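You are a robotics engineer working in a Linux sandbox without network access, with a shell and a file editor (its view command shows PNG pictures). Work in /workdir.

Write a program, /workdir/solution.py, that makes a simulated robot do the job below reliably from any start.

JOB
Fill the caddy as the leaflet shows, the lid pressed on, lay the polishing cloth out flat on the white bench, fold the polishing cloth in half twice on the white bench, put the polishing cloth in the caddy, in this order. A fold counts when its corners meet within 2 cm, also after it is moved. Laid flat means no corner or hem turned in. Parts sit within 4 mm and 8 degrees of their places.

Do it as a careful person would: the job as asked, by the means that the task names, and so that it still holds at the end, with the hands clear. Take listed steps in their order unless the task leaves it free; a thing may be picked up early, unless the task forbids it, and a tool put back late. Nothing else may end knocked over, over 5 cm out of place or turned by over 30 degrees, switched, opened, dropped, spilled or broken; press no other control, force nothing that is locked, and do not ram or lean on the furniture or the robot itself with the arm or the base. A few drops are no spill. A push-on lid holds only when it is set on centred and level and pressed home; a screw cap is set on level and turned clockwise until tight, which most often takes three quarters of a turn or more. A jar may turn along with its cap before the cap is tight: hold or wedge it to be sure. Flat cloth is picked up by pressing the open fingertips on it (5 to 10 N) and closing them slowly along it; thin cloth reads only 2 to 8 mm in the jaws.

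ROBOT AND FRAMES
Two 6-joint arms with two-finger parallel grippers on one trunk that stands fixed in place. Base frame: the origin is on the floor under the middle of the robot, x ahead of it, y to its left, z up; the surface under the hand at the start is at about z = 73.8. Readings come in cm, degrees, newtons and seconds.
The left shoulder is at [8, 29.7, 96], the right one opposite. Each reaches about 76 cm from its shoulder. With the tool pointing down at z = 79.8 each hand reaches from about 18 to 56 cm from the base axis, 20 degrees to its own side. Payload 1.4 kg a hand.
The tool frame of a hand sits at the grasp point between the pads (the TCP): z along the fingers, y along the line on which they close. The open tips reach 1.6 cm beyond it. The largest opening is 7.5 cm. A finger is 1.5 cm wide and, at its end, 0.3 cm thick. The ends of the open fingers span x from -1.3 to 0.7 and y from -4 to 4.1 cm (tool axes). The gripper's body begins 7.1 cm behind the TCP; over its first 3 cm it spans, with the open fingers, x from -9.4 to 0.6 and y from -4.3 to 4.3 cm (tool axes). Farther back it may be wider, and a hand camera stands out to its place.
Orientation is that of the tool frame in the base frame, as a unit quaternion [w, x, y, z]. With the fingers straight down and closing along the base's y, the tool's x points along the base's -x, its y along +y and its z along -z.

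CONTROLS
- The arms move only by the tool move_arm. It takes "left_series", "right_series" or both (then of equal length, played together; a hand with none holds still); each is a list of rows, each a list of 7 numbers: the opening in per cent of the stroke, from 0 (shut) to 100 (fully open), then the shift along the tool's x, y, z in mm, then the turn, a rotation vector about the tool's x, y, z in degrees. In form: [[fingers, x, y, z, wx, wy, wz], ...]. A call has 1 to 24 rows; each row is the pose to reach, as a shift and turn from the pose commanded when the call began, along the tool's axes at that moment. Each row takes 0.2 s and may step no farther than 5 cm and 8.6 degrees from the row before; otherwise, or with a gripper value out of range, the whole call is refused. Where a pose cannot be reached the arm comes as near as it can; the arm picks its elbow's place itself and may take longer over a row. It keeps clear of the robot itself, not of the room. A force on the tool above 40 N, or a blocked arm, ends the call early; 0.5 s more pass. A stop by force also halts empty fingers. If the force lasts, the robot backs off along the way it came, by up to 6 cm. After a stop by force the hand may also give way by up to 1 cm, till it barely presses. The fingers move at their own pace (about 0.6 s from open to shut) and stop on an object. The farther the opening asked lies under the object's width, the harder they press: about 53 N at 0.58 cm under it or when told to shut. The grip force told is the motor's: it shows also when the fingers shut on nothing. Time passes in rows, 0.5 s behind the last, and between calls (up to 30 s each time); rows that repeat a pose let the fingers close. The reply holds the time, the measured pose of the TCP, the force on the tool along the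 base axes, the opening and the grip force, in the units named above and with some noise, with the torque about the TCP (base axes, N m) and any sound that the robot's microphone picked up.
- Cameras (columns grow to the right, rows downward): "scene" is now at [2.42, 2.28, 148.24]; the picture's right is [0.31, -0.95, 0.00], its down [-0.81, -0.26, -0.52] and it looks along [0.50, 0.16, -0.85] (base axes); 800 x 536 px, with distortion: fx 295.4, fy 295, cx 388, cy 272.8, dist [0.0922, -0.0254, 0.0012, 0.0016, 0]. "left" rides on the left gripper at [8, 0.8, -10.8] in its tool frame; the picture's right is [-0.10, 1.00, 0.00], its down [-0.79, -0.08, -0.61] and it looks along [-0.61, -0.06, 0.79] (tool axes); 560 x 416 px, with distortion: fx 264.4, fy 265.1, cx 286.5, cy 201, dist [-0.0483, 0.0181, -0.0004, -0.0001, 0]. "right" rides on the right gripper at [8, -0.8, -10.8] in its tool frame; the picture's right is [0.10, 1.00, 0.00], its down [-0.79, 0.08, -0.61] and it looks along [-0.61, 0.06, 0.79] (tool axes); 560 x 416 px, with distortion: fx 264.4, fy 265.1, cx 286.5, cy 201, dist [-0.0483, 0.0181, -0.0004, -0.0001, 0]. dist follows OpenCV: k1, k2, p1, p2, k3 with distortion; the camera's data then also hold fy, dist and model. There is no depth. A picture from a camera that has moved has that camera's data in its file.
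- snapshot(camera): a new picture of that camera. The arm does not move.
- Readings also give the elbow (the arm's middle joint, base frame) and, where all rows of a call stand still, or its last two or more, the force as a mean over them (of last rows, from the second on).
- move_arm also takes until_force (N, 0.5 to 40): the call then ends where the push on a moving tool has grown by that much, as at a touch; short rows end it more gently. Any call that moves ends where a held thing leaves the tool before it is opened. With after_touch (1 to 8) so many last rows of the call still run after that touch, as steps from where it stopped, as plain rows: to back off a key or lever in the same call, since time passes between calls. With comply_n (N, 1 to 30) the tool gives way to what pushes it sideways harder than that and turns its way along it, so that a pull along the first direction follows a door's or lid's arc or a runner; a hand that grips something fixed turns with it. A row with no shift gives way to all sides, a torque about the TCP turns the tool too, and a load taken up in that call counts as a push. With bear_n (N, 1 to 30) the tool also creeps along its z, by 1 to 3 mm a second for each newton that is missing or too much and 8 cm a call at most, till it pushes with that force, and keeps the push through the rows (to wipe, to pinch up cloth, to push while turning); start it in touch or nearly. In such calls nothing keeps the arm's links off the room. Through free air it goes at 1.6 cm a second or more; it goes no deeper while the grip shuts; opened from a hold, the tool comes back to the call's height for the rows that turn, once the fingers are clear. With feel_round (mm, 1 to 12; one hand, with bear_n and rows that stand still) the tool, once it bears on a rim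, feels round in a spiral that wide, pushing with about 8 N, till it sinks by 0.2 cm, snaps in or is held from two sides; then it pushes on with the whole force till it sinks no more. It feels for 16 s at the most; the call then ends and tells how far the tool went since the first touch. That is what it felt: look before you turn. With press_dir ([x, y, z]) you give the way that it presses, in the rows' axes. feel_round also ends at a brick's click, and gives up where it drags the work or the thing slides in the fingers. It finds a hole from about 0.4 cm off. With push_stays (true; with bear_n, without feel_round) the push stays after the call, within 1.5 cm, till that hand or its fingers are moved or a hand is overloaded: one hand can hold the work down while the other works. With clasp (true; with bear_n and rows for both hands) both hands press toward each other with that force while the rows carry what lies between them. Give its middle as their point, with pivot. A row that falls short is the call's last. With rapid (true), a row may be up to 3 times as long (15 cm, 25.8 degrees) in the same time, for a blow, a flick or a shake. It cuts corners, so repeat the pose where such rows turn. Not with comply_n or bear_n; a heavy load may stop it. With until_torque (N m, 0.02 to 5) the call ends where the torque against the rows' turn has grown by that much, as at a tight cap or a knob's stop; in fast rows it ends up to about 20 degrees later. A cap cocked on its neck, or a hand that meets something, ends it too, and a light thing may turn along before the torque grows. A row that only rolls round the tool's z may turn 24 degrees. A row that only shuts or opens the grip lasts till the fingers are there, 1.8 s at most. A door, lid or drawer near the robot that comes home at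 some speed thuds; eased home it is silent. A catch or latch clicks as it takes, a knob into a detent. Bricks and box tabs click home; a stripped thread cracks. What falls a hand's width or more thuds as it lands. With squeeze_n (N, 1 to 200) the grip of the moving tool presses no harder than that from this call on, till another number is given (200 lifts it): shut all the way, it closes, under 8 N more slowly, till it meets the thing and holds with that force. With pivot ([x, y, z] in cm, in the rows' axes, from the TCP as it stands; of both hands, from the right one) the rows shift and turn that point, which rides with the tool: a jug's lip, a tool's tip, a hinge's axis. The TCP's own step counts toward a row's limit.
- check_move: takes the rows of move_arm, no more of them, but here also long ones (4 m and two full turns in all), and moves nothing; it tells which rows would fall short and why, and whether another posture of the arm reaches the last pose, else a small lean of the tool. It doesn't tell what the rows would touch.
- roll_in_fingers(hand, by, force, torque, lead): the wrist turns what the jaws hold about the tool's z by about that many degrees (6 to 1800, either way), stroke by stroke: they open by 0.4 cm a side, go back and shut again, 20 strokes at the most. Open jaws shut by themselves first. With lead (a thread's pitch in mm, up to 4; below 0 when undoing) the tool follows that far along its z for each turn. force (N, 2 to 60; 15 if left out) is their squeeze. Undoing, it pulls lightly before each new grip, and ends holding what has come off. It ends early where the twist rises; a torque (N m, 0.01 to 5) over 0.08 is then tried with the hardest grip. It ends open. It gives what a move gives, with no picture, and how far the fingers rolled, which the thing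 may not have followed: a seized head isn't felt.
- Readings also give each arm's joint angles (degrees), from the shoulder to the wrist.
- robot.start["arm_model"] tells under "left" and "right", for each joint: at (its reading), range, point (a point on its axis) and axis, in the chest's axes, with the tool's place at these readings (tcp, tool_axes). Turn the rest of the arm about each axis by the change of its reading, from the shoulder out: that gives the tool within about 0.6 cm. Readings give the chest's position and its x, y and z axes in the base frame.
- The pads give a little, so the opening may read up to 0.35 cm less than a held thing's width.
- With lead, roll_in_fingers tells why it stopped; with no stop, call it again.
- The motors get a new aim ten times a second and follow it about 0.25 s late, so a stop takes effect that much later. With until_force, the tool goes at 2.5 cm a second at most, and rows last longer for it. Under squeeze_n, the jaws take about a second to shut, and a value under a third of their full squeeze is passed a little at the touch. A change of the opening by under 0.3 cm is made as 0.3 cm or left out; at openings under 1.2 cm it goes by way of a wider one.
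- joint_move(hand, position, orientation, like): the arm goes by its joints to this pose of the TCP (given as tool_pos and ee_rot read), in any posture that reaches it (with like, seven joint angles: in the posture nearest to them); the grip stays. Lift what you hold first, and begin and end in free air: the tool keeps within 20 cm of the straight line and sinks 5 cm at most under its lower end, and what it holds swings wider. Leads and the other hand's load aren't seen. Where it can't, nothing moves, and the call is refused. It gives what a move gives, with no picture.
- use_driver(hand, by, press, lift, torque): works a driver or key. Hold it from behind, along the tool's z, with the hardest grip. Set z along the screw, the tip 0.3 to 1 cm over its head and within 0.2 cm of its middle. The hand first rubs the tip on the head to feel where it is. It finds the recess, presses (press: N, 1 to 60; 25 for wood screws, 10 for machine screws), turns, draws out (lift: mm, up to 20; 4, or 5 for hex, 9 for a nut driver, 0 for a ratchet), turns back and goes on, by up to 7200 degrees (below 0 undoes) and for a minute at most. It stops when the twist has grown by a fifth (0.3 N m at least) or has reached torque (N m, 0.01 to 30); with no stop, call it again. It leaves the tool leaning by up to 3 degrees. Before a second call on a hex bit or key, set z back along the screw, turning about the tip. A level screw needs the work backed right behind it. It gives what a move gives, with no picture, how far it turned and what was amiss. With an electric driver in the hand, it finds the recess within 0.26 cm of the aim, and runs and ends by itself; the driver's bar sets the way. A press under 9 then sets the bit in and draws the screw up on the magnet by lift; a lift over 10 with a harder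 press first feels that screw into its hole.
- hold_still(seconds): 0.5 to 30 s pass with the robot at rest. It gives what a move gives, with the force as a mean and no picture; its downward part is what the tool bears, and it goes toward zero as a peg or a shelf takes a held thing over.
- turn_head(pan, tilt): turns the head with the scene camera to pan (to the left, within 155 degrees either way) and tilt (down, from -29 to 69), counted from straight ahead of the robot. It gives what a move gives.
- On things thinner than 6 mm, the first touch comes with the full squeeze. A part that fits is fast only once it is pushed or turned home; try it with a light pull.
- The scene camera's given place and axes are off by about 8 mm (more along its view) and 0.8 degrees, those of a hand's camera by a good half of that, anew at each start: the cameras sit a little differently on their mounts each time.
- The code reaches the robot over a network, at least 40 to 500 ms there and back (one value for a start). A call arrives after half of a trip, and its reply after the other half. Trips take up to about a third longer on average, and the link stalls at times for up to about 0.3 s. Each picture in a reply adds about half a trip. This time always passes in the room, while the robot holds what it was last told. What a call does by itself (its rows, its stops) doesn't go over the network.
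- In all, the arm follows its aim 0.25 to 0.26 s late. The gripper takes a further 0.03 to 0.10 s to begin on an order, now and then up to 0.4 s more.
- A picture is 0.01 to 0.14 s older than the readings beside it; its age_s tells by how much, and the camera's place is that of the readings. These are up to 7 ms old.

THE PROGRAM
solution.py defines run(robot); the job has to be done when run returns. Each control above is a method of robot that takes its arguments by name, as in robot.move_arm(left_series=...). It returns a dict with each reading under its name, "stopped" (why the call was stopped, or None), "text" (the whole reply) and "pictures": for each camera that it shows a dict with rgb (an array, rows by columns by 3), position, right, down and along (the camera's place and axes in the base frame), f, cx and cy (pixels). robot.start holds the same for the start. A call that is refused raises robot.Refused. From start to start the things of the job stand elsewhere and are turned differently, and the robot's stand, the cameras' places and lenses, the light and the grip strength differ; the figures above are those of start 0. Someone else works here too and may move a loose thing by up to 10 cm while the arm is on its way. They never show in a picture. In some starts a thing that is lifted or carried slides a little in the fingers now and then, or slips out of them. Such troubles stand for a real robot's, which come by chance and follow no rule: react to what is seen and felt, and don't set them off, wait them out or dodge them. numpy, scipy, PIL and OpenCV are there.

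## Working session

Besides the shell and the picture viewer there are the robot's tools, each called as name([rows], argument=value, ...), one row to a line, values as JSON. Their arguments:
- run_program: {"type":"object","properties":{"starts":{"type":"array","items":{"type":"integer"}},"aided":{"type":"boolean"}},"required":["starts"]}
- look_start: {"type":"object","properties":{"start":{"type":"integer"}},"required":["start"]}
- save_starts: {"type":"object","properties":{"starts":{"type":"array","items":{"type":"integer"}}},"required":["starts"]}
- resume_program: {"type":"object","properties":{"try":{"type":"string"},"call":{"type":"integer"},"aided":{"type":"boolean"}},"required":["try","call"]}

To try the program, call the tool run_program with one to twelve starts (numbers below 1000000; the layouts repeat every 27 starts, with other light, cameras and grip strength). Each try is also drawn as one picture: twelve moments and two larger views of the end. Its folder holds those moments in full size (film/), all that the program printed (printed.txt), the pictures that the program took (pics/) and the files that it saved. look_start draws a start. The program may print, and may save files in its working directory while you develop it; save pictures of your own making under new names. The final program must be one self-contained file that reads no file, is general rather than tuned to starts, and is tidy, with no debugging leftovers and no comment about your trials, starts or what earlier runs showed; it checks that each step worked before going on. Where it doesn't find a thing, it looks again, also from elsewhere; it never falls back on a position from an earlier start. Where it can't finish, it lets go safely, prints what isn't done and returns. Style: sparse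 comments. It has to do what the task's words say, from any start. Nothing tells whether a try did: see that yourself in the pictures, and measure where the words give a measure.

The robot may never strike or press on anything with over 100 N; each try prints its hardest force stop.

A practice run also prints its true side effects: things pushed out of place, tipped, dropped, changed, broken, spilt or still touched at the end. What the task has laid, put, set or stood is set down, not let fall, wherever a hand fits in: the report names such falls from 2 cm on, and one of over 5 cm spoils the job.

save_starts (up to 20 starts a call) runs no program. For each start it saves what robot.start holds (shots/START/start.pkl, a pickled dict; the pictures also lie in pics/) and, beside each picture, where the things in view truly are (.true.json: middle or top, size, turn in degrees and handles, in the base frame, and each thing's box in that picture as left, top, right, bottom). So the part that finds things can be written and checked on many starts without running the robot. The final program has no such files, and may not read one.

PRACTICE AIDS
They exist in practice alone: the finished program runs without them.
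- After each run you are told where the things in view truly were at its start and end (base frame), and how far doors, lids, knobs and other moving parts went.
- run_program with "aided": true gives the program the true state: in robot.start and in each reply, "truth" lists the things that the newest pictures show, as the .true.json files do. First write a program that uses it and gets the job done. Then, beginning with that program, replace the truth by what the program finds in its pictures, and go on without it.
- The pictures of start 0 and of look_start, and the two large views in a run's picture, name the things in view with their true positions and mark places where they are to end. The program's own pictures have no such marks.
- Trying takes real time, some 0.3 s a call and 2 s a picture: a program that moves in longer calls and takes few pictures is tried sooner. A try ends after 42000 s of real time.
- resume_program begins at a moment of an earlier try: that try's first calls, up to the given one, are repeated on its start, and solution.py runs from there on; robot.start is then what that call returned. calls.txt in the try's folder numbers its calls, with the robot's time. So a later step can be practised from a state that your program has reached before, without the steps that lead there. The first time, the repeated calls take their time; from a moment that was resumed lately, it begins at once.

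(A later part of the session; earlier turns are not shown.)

View /workdir/v/a.png

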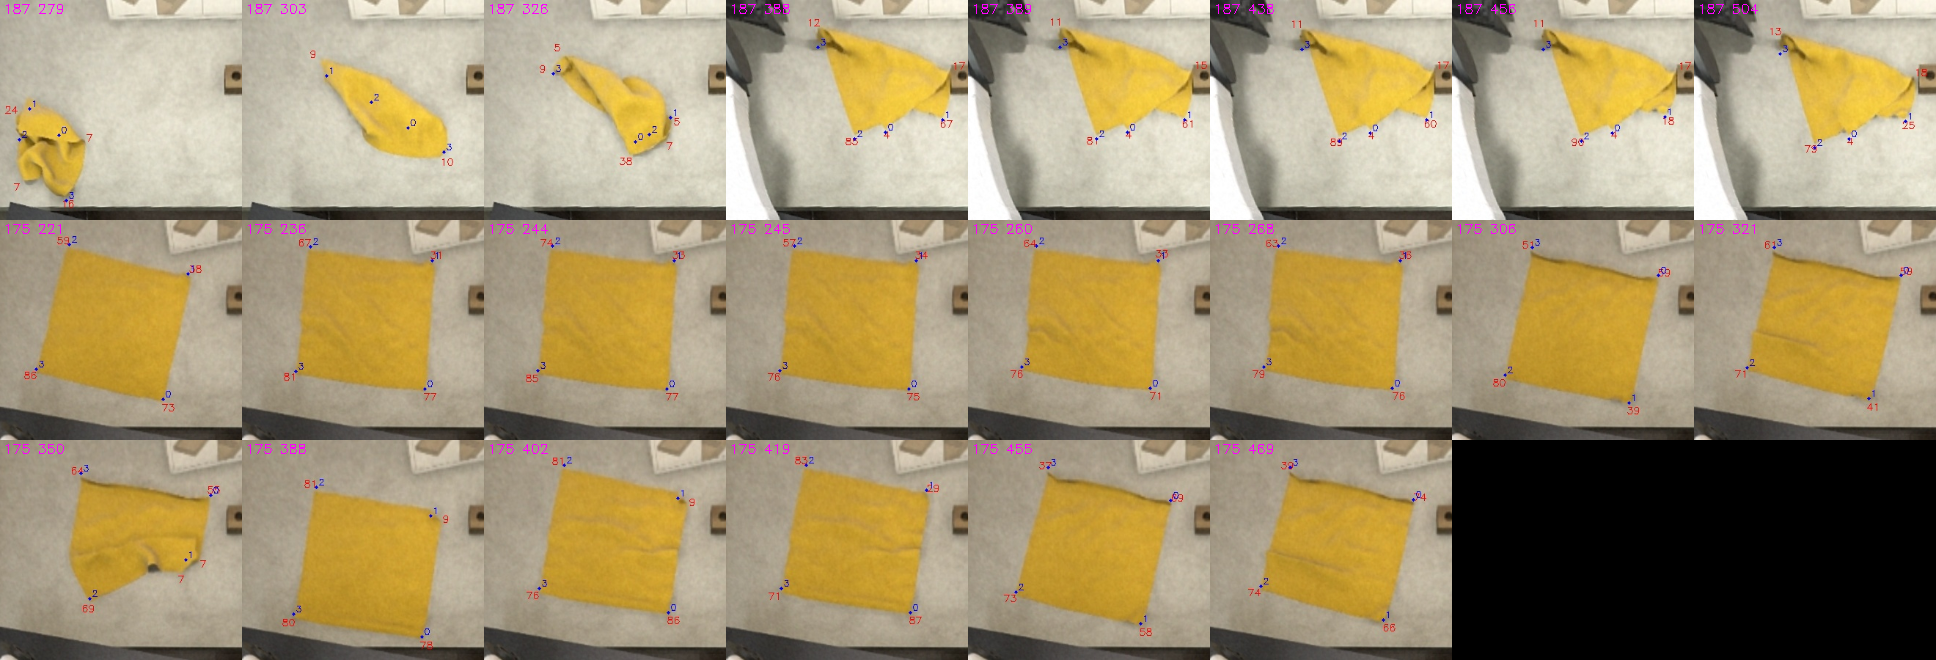

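```bash
cd /workdir/dev && wc -l *.py | tail -80 | awk '{printf "%s:%s ", $2, $1}' && echo && cat cloth.py
```

```text
rig.py:261 rp.py:4 sh.py:16 shapes.py:256 state.py:12 t1.py:48 t10.py:33 t11.py:23 t12.py:20 t13.py:22 t14.py:14 t15.py:19 t16.py:18 t17.py:37 t18.py:30 t19.py:14 t2.py:28 t20.py:23 t21.py:23 t22.py:22 t23.py:16 t24.py:17 t25.py:20 t3.py:21 t30.py:23 t31.py:28 t32.py:16 t33.py:14 t34.py:14 t35.py:14 t36.py:14 t37.py:22 t38.py:17 t39.py:16 t4.py:27 t40.py:7 t41.py:32 t42.py:27 t43.py:16 t44.py:33 t45.py:11 t46.py:31 t47.py:17 t48.py:22 t49.py:16 t5.py:16 t50.py:10 t51.py:25 t52.py:12 t53.py:27 t54.py:20 t55.py:26 t56.py:9 t57.py:6 t58.py:16 t59.py:45 t6.py:28 t60.py:8 t61.py:23 t62.py:16 t7.py:11 t8.py:25 t9.py:17 tr.py:7 truth.py:7 util.py:15 view.py:64 world.py:182 wv.py:4 x0.py:145 x1.py:20 x2.py:17 x3.py:22 x4.py:21 x5.py:23 x6.py:18 x7.py:16 zm.py:7 zo.py:9 total:10020 


# ---------------------------------------------------------------- laying out and folding

TURNED_IN = 1.4
HANG = {1: 46.0, 2: 37.0}
Pinch = namedtuple("Pinch", "aside short low bank bite force half lift thick")
TIP = Pinch(aside=1.0, short=1.5, low=1.4, bank=0, bite=2.9, force=5, half=1.1, lift=0.6, thick=9)
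HEM = Pinch(aside=3.3, short=1.0, low=1.9, bank=BANK, bite=3.0, force=6.5, half=1.4, lift=0.5, thick=0.55)
SINGLE = Sweep(start=11.8, end=2.8, aside=2.8, bite=1.8, bank=36, short=1.7, low=2.1, thickness=0.1, dislike=(0.8, 0, 2.5))
RAISED = SINGLE._replace(start=9.5, dislike=(0.3, 0, 0.7))
DOUBLE = Sweep(start=11.5, end=3.2, aside=3.2, bite=2.1, bank=42, short=2.0, low=2.3, thickness=0.245, dislike=(0.3, 0, 1.8), width=FOLDED)
STACK = DOUBLE._replace(end=2.5, aside=0.0, bite=2.5, bank=45, short=4.7, low=3.0, thickness=0.395, pointed=True)
SKEW = 3.0
ARC = ((16, 8), (10.5, 7.7), (5.5, 5), (1.8, 1.7), (0, 0))
SWING = ((90, 1.1), (75, 1.1), (60, 1.1), (45, 1.1), (30, 1.1), (15, 0.6), (0, 0))
RAISE = ((-0.5, 0, 45), (1, 6, 25), (5, 15, 0), (5, 26, 0))
TRAIL = ((18, 26, 0), (18.7, 16, 0), (11.5, 12, 10), (4, 5.5, 30), (0, 0, 45))


def first_fold(grip, corner, mate, tow, skew=0.0):
    """Up and back, which tows the far hem into reach, and then over onto that hem.

    A slight skew leaves the lower layer the length that it needs to go round the second crease."""
    lift = [grip.holding(corner, *step) for step in ((1.2, 5, 22), (10.4 - tow, 14, 15))]
    mate = mate.swung(skew, mate.at(CLOTH_SIDE / 2, CLOTH_SIDE / 2))
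    return lift + [grip.holding(mate, back, rise, 3) for back, rise in ARC]


def second_fold(grip, corner, mate):
    """The loose corners go low round the middle of the loose hems, so that the first crease is never bent on edge."""
    far = grip.aside > FOLDED / 2
    mate = mate.shifted(mate.along * (-0.6 if far else 0.3))
    pivot, way_round = mate.at(FOLDED * far, FOLDED), mate.spin * (-1 if far else 1)
    lifted = grip.holding(corner, 0.3, 0.6, grip.bank)
    swing = [grip.holding(mate.swung(way_round * angle, pivot), 0.3 * rise, rise, 40) for angle, rise in SWING]
    return [lifted, moved((lifted + swing[0]) / 2, UP * 2.5)] + swing


def stowing(grip, corner, place):
    """The folded cloth is hung up by its four corners and trailed into the tray."""
    return [grip.holding(corner, *step) for step in RAISE] + [grip.holding(place, *step) for step in TRAIL]


class Folder(Pincher):
    def __init__(self, robot):
        super().__init__(robot)
        self.released, self.sides, self.fumbled, self.stale, self.onward = [], [], [], 0, UP

    # Seeing

    def overview(self):
        view = self.look()
        for name in ("caddy", "stand"):
            if name not in self.world.on or self.observe(view, name, 0.6) < 0.35:
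                self.track(view, name)
        return view

    def see_cloth(self):
        """The cloth's outline on the bench, from the head."""
        zone = self.bench @ pose(p=[-12, 0, 0.1])
        self.park(watch=plane_grid(zone @ pose(p=[0, 16, 0]), (22, 30), 4).reshape(-1, 3))
        pan, tilt = self.state["head pan, tilt"]
        for turn in (0, 15, -15):
            if turn:
                self.read(self.robot.turn_head(pan=pan + turn, tilt=tilt))
            view = self.overview()
            bare = ~view.hull(apply(inv(view.T) @ self.world.place("caddy"), SHAPES["caddy"].corners), 2)
            outline = Outline(view, zone, (27, 49), bare)
            if outline.area > 30:
                self.heap = heap_points(view, self.bench, bare)
                dbg("cloth", self, outline, self.sides)
                return outline
        raise Trouble("the cloth wasn't found")

    def close_look(self, hand, point):
        view = self.look(hand)
        for name in ("caddy", "stand"):
            if name in self.world.on and self.in_sight(view, name) > 0.7:
                self.observe(view, name, 0.65)
        outline = Outline(view, pose(self.bench[:3, :3], self.grounded(point) + UP * 0.15), (20, 20), ~self.cover(view, "bench"))
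        dbg("close", self, view, outline)
        return outline

    def grounded(self, point):
        return np.r_[point[:2], self.world.level]

    def crowding(self, points):
        """How badly cloth at these points would lie."""
        inside = apply(inv(self.bench), points)[:, 0].min() + BENCH_HALF[0]
        return (max(0, 4.5 - self.distance(points + UP, ["cloth"]).min()) / 1.5) ** 2 + max(0, 2.5 - inside) ** 2

    def find_site(self):
        """Where to lay the cloth so that it can be folded, even if it comes to lie a little off; x is the way from the robot."""
        def rough(T):
            total = self.crowding(apply(T, square)) + (heading(T[:3, 0]) / 70) ** 2
            for hand in HANDS:
                corners = apply(T, np.array([[-1, SIDE[hand], 0], [1, SIDE[hand], 0]]) * 13.5)
                far = norm((corners - arm_root(hand)) * LEVEL)
                wall = BENCH_HALF[1] - apply(inv(self.bench), corners)[:, 1]
                total += (np.maximum([(far - 50) / 9, (far - 66) / 1.5, (28 - far) / 4, (16 - wall) / 5], 0) ** 2).sum()
            return total

        def misses(T):
            near = zip(HANDS, square_hems(T, CLOTH_SIDE)[3])
            return sum(next(self.grips_on(SINGLE._replace(hand=hand), corner), [12])[0] for hand, corner in near)

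        square = plane_grid(pose(), [CLOTH_SIDE / 2] * 2, CLOTH_SIDE / 10).reshape(-1, 3)
        spots = plane_grid(pose(p=[-11, 19, 0]), (8, 12), 2).reshape(-1, 3)
        sites = [self.bench @ pose(rot_z(turn), spot) for spot in spots for turn in range(-30, 111, 10)]
        best = (np.inf,)
        for cost, site in sorted(zip(map(rough, sites), sites), key=by_score)[:200]:
            for share, shift, turn in ((1, 0, 0), (0.2, -2, -6), (0.2, -2, 6), (0.2, 3, 0)):
                cost += share * misses(site @ pose(rot_z(turn), [shift, -turn / 3, 0])) if cost < best[0] else 0
            cost += min(self.plan_first(square_hems(site, CLOTH_SIDE))[0] / 2, 25) if cost + 1 < best[0] else 1
            best = min(best, (cost, site), key=by_score)
        dbg("site", self, *best)
        return best[1]

    # Laying out

    def take(self, stances, find, inward, grip):
        """Pinches the cloth where a close look shows it to be. Gives the stances used."""
        hands, used, deeper = list(stances), {}, 0.0
        for hand in hands:
            self.hover(hand, stances[hand], grip.bite + MARGIN)
        for _ in range(3):
            for hand in hands:
                used[hand] = find(hand, self.close_look(hand, stances[hand][:3]))
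                if used[hand] is None:
                    raise Slip("the cloth wasn't where it had been seen")
            self.pinch({hand: moved(used[hand], inward * deeper) for hand in hands}, inward, grip)
            if not all(map(self.has_cloth, hands)):
                grip = grip._replace(force=grip.force + 2, half=0.7 * grip.half, lift=0.5 * grip.lift)
                deeper += 0.6
            hands = [hand for hand in hands if not self.has_cloth(hand) or self.gap(hand) > grip.thick]
            for hand in hands:
                self.carry({hand: [moved(used[hand], UP * 0.8)]}, 1.0)
                self.jaws(hand, grip.bite + MARGIN)
                self.carry({hand: [drawn_back(used[hand])]})
            for hand in HANDS:
                self.sync(hand)
            if not hands:
                return used
        raise Slip("the cloth wasn't gripped")

    def take_tip(self, hand, stance, tip):
        def find(_, outline):
            point = outline.tip(tip.point, tip.inward)
            if point is not None:
                return moved(stance, (point - tip.point) * LEVEL)
            return stance if outline.share(stance[:3] + BALL)[1] > 0.3 else None

        stance = banked(stance, 4 * left_of(toward(stance[3])) @ tip.inward)
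        self.take({hand: stance}, find, tip.inward, TIP)

    def take_hem(self, ways, corners):
        def find(hand, outline):
            found = outline.corner(corners[hand])
            dbg("corner", self, outline, corners[hand], found)
            return found and gone_along(ways[hand][0], corners[hand], found)

        self.take({hand: way[0] for hand, way in ways.items()}, find, corners["left"].inward, HEM)

    def tip_stances(self, tips):
        """For pinching tips of the cloth. Two hands close across the line between them."""
        between, stances = np.mean([tip.point for tip in tips.values()], 0), {}
        for hand, tip in tips.items():
            along = unit(between - tip.point) if len(tips) == 2 else tip.inward
            bite = tip.inward * 0.8 + along * 0.9 if tip.square > 0.3 and len(tips) == 2 else tip.inward * 1.7
            stances[hand] = stance_at(self.grounded(tip.point + bite), heading(along))
        return stances

    def lift_ways(self, starts, middle):
        """Ways from these stances up to over the site, and down again there."""
        between = np.mean([start[:3] for start in starts.values()], 0)
        turn = wrap(heading(self.site[:3, 1]) - heading(starts["left"][:3] - between)) if len(starts) == 2 else 0.0
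        stages = ((between, 0, 0), (0.5 * (between + middle), 20, 0.3),
                  (self.site[:3, 3], HANG[len(starts)], 1), (self.site[:3, 3], 1, 1))
        return {hand: [stance_at(self.grounded(at) + UP * height + rot_z(share * turn) @ (start[:3] - between), start[3] + share * turn)
                       for at, height, share in stages] for hand, start in starts.items()}

    def hem_ways(self, outline, corners):
        """For lifting the cloth by a hem, clear of any corner that is turned in."""
        starts = {}
        for hand, corner in corners.items():
            point = corner.at(max(HEM.aside, 1.4 * outline.lack(corner) + 2.2), (HEM.bite - MARGIN) / 2)
            starts[hand] = stance_at(self.grounded(point), heading(corner.along), bank=4 * corner.spin)
        return self.choose(self.lift_ways(starts, outline.points.mean(0)), 24, flip=0.5)

    def best_hold(self, outline, luck):
        """What to lift the cloth by: best of all a straight, smooth hem, else tips."""
        tips = [tip for tip in outline.vertices() if apply(inv(self.bench), tip.point + tip.inward * 1.9)[0] > 0.5 - BENCH_HALF[0]]
        worth, middle = {}, outline.points.mean(0)
        for tip in tips:
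            before = [square for point, square in self.released if norm((point - tip.point) * LEVEL) < 7]
            tip.square = max([tip.square] + [0.6 * square for square in before])
            worth[tip] = min(tip.square, 0.6) - (0.3 + 0.4 * self.stale) * bool(before) + luck()
        holds = [(worth[tip] - 0.6, {hand: tip}) for tip in tips for hand in HANDS]
        for a, b in itertools.permutations(tips, 2):
            span, bulge = norm(a.point - b.point) / CLOTH_SIDE, outline.bulge(a, b)
            hem = min(span, 1) * (0.5 + min(max(a.square, b.square), 0.6)) / (1 + (bulge / 1.5) ** 2)
            if span > 0.4:
                holds.append((worth[a] + worth[b] + (hem if span < 1.07 else -1.0), {"left": a, "right": b}))
        hems = outline.hems() if outline.area > 0.7 * CLOTH_SIDE ** 2 else []
        for a, b in hems:
            lacks = outline.lack(a), outline.lack(b)
            if 0.92 < norm(a.point - b.point) / CLOTH_SIDE < 1.07 and outline.stray(a, b) < 1.0 and max(lacks) < 3.6:
                value = 4.2 - outline.ruffle(a, b) / min(outline.ruffle(*ends) for ends in hems) - 0.12 * sum(lacks) + luck()
                holds += [(value, dict(zip(HANDS, ends))) for ends in ((a, b), (b, a))]
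        best = (-np.inf, None, None)
        for value, hold in sorted(holds, key=lambda entry: -entry[0]):
            if value > best[0]:
                if isinstance(hold.get("left"), Corner):
                    cost, ways = self.hem_ways(outline, hold)
                else:
                    cost, ways = self.choose(self.lift_ways(self.tip_stances(hold), middle), 80, flip=0.5)
                dbg("hold", self, value, cost, hold)
                if value - 0.25 * cost > best[0]:
                    best = (value - 0.25 * cost, hold, ways)
        if best[1] is None:
            raise Trouble("no hand reaches the cloth")
        return best[1:]

    def span(self):
        return norm(self.stance["left"][:3] - self.stance["right"][:3])

    def stretch(self):
        """Moves the hands apart till the cloth holds them back."""
        def spans():
            return self.span(), norm(self.tips("left") - self.tips("right"))

        def widen(by):
            self.carry({hand: [moved(self.stance[hand], self.site[:3, 1] * SIDE[hand] * by / 2)] for hand in HANDS})

        asked, got = spans()
        while asked - got < 1.7 and got < 41 and all(map(self.has_cloth, HANDS)):
            widen(1.6)
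            asked, got = spans()
        dbg("stretch", self, asked, got)
        widen(got + 0.7 - asked)

    def plan_trail(self, turns, runs, half, grip, ending):
        """The best way to lower the hanging cloth while drawing it along, so that it trails out flat.

        Gives the ways, which go on as the ending says, and the corner that will lie behind each hand."""
        hands = [hand for hand in HANDS if self.has_cloth(hand)]
        across, trials = self.site[:3, 1], []
        drop = HANG[len(hands)] - 10
        for turn, aside, run, drag in itertools.product(turns, (0, 3, -3, 6, -6), runs, (12, 8, 4)):
            way = rot_z(turn) @ self.site[:3, 0]
            middle = self.site[:3, 3] + way * run + across * aside
            strip = plane_grid(pose(rot_z(heading(way)), middle), half, 1)
            cost = self.crowding(strip.reshape(-1, 3)) + max(0, 2 - self.distance(strip[0] - way * drag + UP, ["cloth"]).min())
            cost += (aside / 4) ** 2 + (3 * run / np.ptp(runs)) ** 2 - 2 * abs(way @ across) - drag / 2
            trials.append((cost, way, middle - way * half[0], drag))
        best = (np.inf,)
        for cost, way, hem, drag in sorted(trials, key=by_score):
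            if cost + 3 < best[0]:
                ways, corners = {}, {}
                for hand in hands:
                    out = across * SIDE[hand] * (len(hands) - 1)
< truncated lines 265-393 >
... for cost, tilt in zip(grip.dislike, (0, 12, 24)):
            grip = grip._replace(tilt=tilt)
            course = grip.course(corner)
            strain, balls = self.strain(grip.hand, course + onward(grip), len(course))
            if balls:
                yield cost + strain, grip, balls

    def plan_pin(self, hand, point, corner, balls):
        """How a hand holds the cloth down while the other sweeps a hem. Gives (cost, stance)."""
        cost, ways = self.choose({hand: [stance_at(point + UP * 0.2, heading(-corner.inward), 24)]}, 80, flip=2, passing=balls[:6])
        return cost, ways and ways[hand][0]

    def plan_hem(self, holds, onward):
        """How the hands take a hem by its corners, one after the other. Gives (cost, the holds with their grips, the pin)."""
        def options(grip, hand, corner, *more):
            return [(cost, (grip, corner, *more), balls)
                    for cost, grip, balls in self.grips_on(grip._replace(hand=hand), corner, lambda grip: onward(grip, corner, *more))]

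        def pins(hand, corner, *_):
            for tilt in (12, 24, 36):
                stance = SINGLE._replace(hand=hand, tilt=tilt).stance(corner, 2, 6, 0, 0)
                cost, balls = self.strain(hand, [stance], 1)
                if balls:
                    yield cost + tilt / 100, stance, balls[0]

        best = (np.inf,)
        for first, second in (holds, holds[::-1]):
            firsts = options(SINGLE, *first)
            seconds = firsts and options(RAISED, *second)
            pinned = seconds and list(pins(*second))
            for a, b, pin in itertools.product(firsts, seconds, pinned):
                cost = a[0] + b[0] + pin[0] + 3 * (first[0] in self.fumbled)
                if cost < best[0]:
                    cost += self.clash(min(map(apart, a[2][:6] + a[2][6:7] * 6 + a[2][6:], [pin[2]] * 6 + b[2])))
                    best = min(best, (cost, [a[1], b[1]], pin[1]), key=by_score)
        return best

    def plan_first(self, hems):
        """Gives (cost, each hand's grip with its corner and that one's mate, the pin, how far to tow, the second fold's way)."""
        best = (np.inf,)
        for pairs, tow in itertools.product(facing(hems), (16, 12, 8, 3)):
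            holds = [(hand, corner, mate.shifted(mate.inward * (tow - 1))) for hand, (corner, mate) in zip(HANDS, pairs)]
            strip = np.array([holds[0][2].at(0, FOLDED), holds[1][2].at(0, FOLDED), holds[1][2].point, holds[0][2].point])
            cost = self.crowding(np.linspace(strip, np.roll(strip, 1, 0), 8).reshape(-1, 3))
            strain, *plan = self.plan_hem(holds, lambda *hold: first_fold(*hold, tow)) if cost + 1 < best[0] else [np.inf]
            if cost + strain + 0.5 < best[0]:
                later, *second = self.plan_second(hems_of(strip), pairs[0][0].inward)
                onward = second[1].inward if second else pairs[0][0].along
                best = min(best, (cost + strain + min(later, 30), *plan, tow, onward), key=by_score)
        return best

    def plan_second(self, hems, side, onward=UP):
        """Gives (cost, grip, corner, its mate, the other hand's stance)."""
        best = (np.inf,)
        for (corner, mate), hand in itertools.product(sum(facing(hems), []), HANDS):
            if abs(corner.along @ side) < 0.7:
                continue
            grip = DOUBLE._replace(hand=hand, aside=FOLDED - 4.5 if corner.along @ side > 0 else DOUBLE.aside)
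            for cost, grip, balls in self.grips_on(grip, corner, lambda grip: second_fold(grip, corner, mate)):
                cost += 12 * (corner.inward @ onward < -0.5)
                if cost + 0.3 < best[0]:
                    extra, pin = self.plan_pin(OTHER[hand], corner.at(FOLDED / 2, 17), corner, balls)
                    best = min(best, (cost + extra, grip, corner, mate, pin), key=by_score)
        return best

    def tray_corners(self, spin):
        caddy = self.world.place("caddy")
        middle = pose(caddy[:3, :3], self.grounded(apply(caddy, TRAY_MIDDLE)))
        return [corner for corner in sum(square_hems(middle, FOLDED), ()) if corner.spin == spin]

    def plan_stow(self, loose):
        """Gives (cost, grip, corner, which of the tray's corners it goes to, the other hand's stance)."""
        best = (np.inf,)
        for corner, hand in itertools.product((loose, loose.turned()), HANDS):
            for cost, grip, balls in self.grips_on(STACK._replace(hand=hand), corner):
                if cost + 0.3 < best[0]:
                    extra, pin = self.plan_pin(OTHER[hand], corner.at(FOLDED / 2, 12), corner, balls)
                    for index, place in enumerate(self.tray_corners(corner.spin) if cost + extra < best[0] else []):
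                        strain = self.strain(hand, stowing(grip, corner, place), 0)[0]
                        best = min(best, (cost + extra + strain, grip, corner, index, pin), key=by_score)
        return best

    def plan_shove(self, loose):
        """How to push and turn the folded cloth so that it can be stowed. Gives (cost, ways, turn)."""
        start, trials = self.grounded(loose.at(FOLDED / 2, FOLDED / 2)), []
        root = min(map(arm_root, HANDS), key=lambda root: norm(root - self.world.place("caddy")[:3, 3]))
        rim = np.array([toward(angle) for angle in range(0, 360, 20)]) * 0.65 * FOLDED
        for spot, hand, extra in itertools.product(plane_grid(pose(p=start), (12, 12), 4).reshape(-1, 3), HANDS, (0, 25, -25, 50, -50)):
            turn = wrap(heading(spot - root) + extra - heading(loose.diagonal))
            ahead = heading((start + spot) / 2 - arm_root(hand))
            for tilt in (0, 15, 30):
                way = np.linspace(stance_at(start, ahead - turn / 2, tilt), stance_at(spot, ahead + turn / 2, tilt), 5)
                if not any(self.reach(hand, stance)[1] for stance in way[[0, -1]]):
                    cost = self.crowding(spot + rim) + norm(spot - start) / 15 + abs(turn) / 90 + (abs(extra) + tilt) / 50
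                    trials.append((cost + max(0, norm((spot - root) * LEVEL) - 54) / 3, hand, way, turn))
                    break
        best = (np.inf,)
        for count, (cost, hand, way, turn) in enumerate(sorted(trials, key=by_score)[:80]):
            if cost + count / 5 < best[0] and self.strain(hand, way, 1)[0] < 3:
                stows = [self.plan_stow(loose.swung(turn + error, start).shifted(way[-1, :3] - start))[0] for error in (-8, 8)]
                best = min(best, (cost + min(stows) + min(np.ptp(np.minimum(stows, 99)), 6) / 2, {hand: way}, turn), key=by_score)
        return best

    # Folding and stowing

    def find_corner(self, grip, corner):
        outline = self.close_look(grip.hand, corner.point)
        found = outline.corner(corner, grip.width)
        dbg("corner", self, outline, corner, found)
        return found

    def take_layers(self, grip, corner):
        """Sweeps a hem till all its layers are in the jaws. Gives the corner as it was seen."""
        hand = grip.hand
        for bank, press, least in ((15, 1.5, 0.9), (9, 2.5, 0.7), (20, 1.5, 0.4), (12, 2, 0)):
            found = self.find_corner(grip, corner)
            if not found or norm(found.point - corner.point) > 4:
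                raise Slip("the cloth wasn't where it had been seen")
            corner = found
            self.sweep(grip, corner, bank, press, least)
            if self.has_cloth(hand) and self.gap(hand) > grip.thickness:
                return corner
            self.carry({hand: [moved(self.stance[hand], UP)]})
            self.let_go([hand], -corner.inward)
            self.sync(hand)
            self.carry({hand: [drawn_back(grip.watching(corner))]})
        self.fumbled = [hand]
        raise Blocked("the cloth's hem wasn't gripped")

    def take_pinned(self, grip, corner, pin):
        other = OTHER[grip.hand]
        self.hover(grip.hand, grip.watching(corner), WIDE)
        self.hover(other, pin, WIDE)
        self.touch(other, pin, 4)
        try:
            return self.take_layers(grip, corner)
        finally:
            self.carry({other: [moved(pin, UP * 6 + corner.inward * 3)]})

    def take_both(self, holds, pin):
        """The first hand takes its corner and lifts it, which raises the hem for the second."""
        first, second = map(list, holds)
        first[1] = self.take_pinned(*first[:2], pin)
        self.lead({first[0].hand: [first[0].holding(first[1], 0, 1, first[0].bank), first[0].holding(first[1], 1.2, 5, 22)]})
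        for hand in HANDS:
            self.sync(hand)
        self.carry({second[0].hand: [drawn_back(second[0].watching(second[1]))]}, free=True)
        second[1] = self.take_layers(*second[:2])
        return first, second

    def lead(self, ways, step=1.2):
        self.carry({hand: [self.eased(hand, stance) for stance in way] for hand, way in ways.items()}, step, free=True)
        if not all(map(self.has_cloth, ways)):
            raise Slip("the cloth has slipped")

    def close_fold(self, hands, mate):
        self.lead({hand: [self.stance[hand]] for hand in hands})
        dbg("tell", self, "down", hands[0], mate)
        self.let_go(hands, -mate.inward, 6.5 - max(0, self.stance[hands[0]][5] * mate.spin) / 20)
        dbg("tell", self, "off", hands[0], mate)
        self.sides.append(-mate.inward)

    def fold_once(self, outline):
        cost, *plan = self.plan_first(outline.hems())
        dbg("fold", self, cost, plan)
        if np.isinf(cost):
            raise Blocked("the cloth lies badly for folding")
        holds, pin, tow, self.onward = plan
        skew = SKEW * np.sign(left_of(holds[0][1].inward) @ self.onward)
        holds = self.take_both(holds, pin)
        span = self.span()
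        for stage in (slice(1), slice(1, 4), slice(4, 5), slice(5, 6), slice(6, 7)):
            if stage.stop > 4:
                holds = [(grip, corner, self.find_corner(grip, mate) or mate) for grip, corner, mate in holds]
            ways = {hold[0].hand: np.array(first_fold(*hold, tow, skew)[stage]) for hold in holds}
            between = ways["left"][:, :3] - ways["right"][:, :3]
            for hand, way in ways.items():
                way[:, :3] += SIDE[hand] * (unit(between) * span - between) / 2
            self.lead(ways)
            for hand in HANDS:
                self.sync(hand)
        self.close_fold(list(ways), holds[0][2])

    def fold_again(self, outline):
        cost, *plan = self.plan_second(outline.hems(), self.sides[0], self.onward)
        dbg("fold", self, cost, plan)
        if np.isinf(cost):
            raise Blocked("the cloth lies badly for folding")
        grip, corner, mate, pin = plan
        self.make_way({grip.hand: [grip.watching(mate)]})
        self.hover(grip.hand, grip.watching(mate), WIDE)
        mate = self.find_corner(grip, mate)
        if not mate:
            raise Slip("the cloth wasn't where it had been seen")
        way = second_fold(grip, self.take_pinned(grip, corner, pin), mate)
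        self.lead({grip.hand: way[:1]})
        self.sync(grip.hand)
        dbg("tell", self, "lift", grip.hand, corner)
        self.make_way({grip.hand: way})
        self.lead({grip.hand: way[1:]}, 1.0)
        self.close_fold([grip.hand], mate)

    def stow(self, outline):
        """Lays the folded cloth in the tray, or turns it for that. Gives whether it is in."""
        loose = max(outline.hem(self.sides[0]), key=lambda corner: corner.point @ self.sides[1])
        self.sides[:] = -loose.inward, -loose.along
        cost, *plan = self.plan_stow(loose)
        dbg("fold", self, cost, plan)
        if cost > 5:
            better, *shove = self.plan_shove(loose)
            dbg("lay", self, better, shove and shove[0])
            if better + 1 < cost:
                ways, turn = shove
                self.shove(ways)
                self.sides[:] = [rot_z(turn) @ side for side in self.sides]
                return False
        if np.isinf(cost):
            raise Blocked("the folded cloth can't be brought to the caddy")
        grip, corner, index, pin = plan
        corner = self.take_pinned(grip, corner, pin)
        for stage in (slice(1), slice(1, len(RAISE))):
            way = stowing(grip, corner, self.tray_corners(corner.spin)[index])
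            self.lead({grip.hand: way[stage]})
            self.sync(grip.hand)
            dbg("tell", self, "lift", grip.hand, corner)
            self.make_way({grip.hand: way})
        self.overview()
        place = self.tray_corners(corner.spin)[index]
        ways = {grip.hand: stowing(grip, corner, place)[len(RAISE):]}
        self.settle(ways)
        self.lead(ways, 1.0)
        dbg("tell", self, "down", grip.hand, place)
        self.let_go([grip.hand], -place.diagonal)
        dbg("tell", self, "off", grip.hand, place)
        return True

    def put_down(self):
        """After a mishap: lowers what the hands hold of the cloth onto the bench."""
        hands = [hand for hand in HANDS if self.has_cloth(hand)]
        if hands:
            self.carry({hand: [np.r_[self.grounded(self.stance[hand]) + UP * 1.5, self.stance[hand][3:]]] for hand in hands})
            self.let_go(hands, np.zeros(3))

    def lay_flat(self, outline, anew):
        """Lifts and lays the cloth till it lies flat with no corner or hem turned in. Gives its outline."""
        self.site = self.find_site()
        area, dice = 0.0, np.random.default_rng(0)
        for lays in range(30):
            try:
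                if outline.flaw([]) < 1 + 0.03 * lays and (lays or not anew):
                    outline = self.tidy(outline)
                    if outline.flaw([]) < 1.2 + 0.03 * lays and all(outline.lack(corner) < TURNED_IN for corner, _ in outline.hems()):
                        return outline
                self.stale, area = (self.stale + 1) * (abs(outline.area - area) < 40), outline.area
                self.spread(outline, lambda: dice.normal(0, 0.03 + 0.06 * self.stale))
            except Slip as slip:
                dbg("slip", self, slip)
                self.put_down()
            outline = self.see_cloth()
        raise Trouble("the cloth doesn't lie flat")

    def pack_cloth(self):
        """Takes the cloth on, step by step, from whatever state it is seen in."""
        sides, blocked = self.sides, 0
        for _ in range(24):
            outline, astray = self.see_cloth(), blocked > 1
            while sides and (astray or outline.flaw(sides) > 1):
                sides.pop()
            try:
                if not sides:
                    self.fold_once(self.lay_flat(outline, astray))
                elif len(sides) == 1:
                    self.fold_again(outline)
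                elif self.stow(outline):
                    return
                blocked = 0
            except Slip as slip:
                dbg("slip", self, slip)
                blocked = blocked % 2 + isinstance(slip, Blocked)
                self.put_down()
        raise Trouble("the cloth isn't folded")
```

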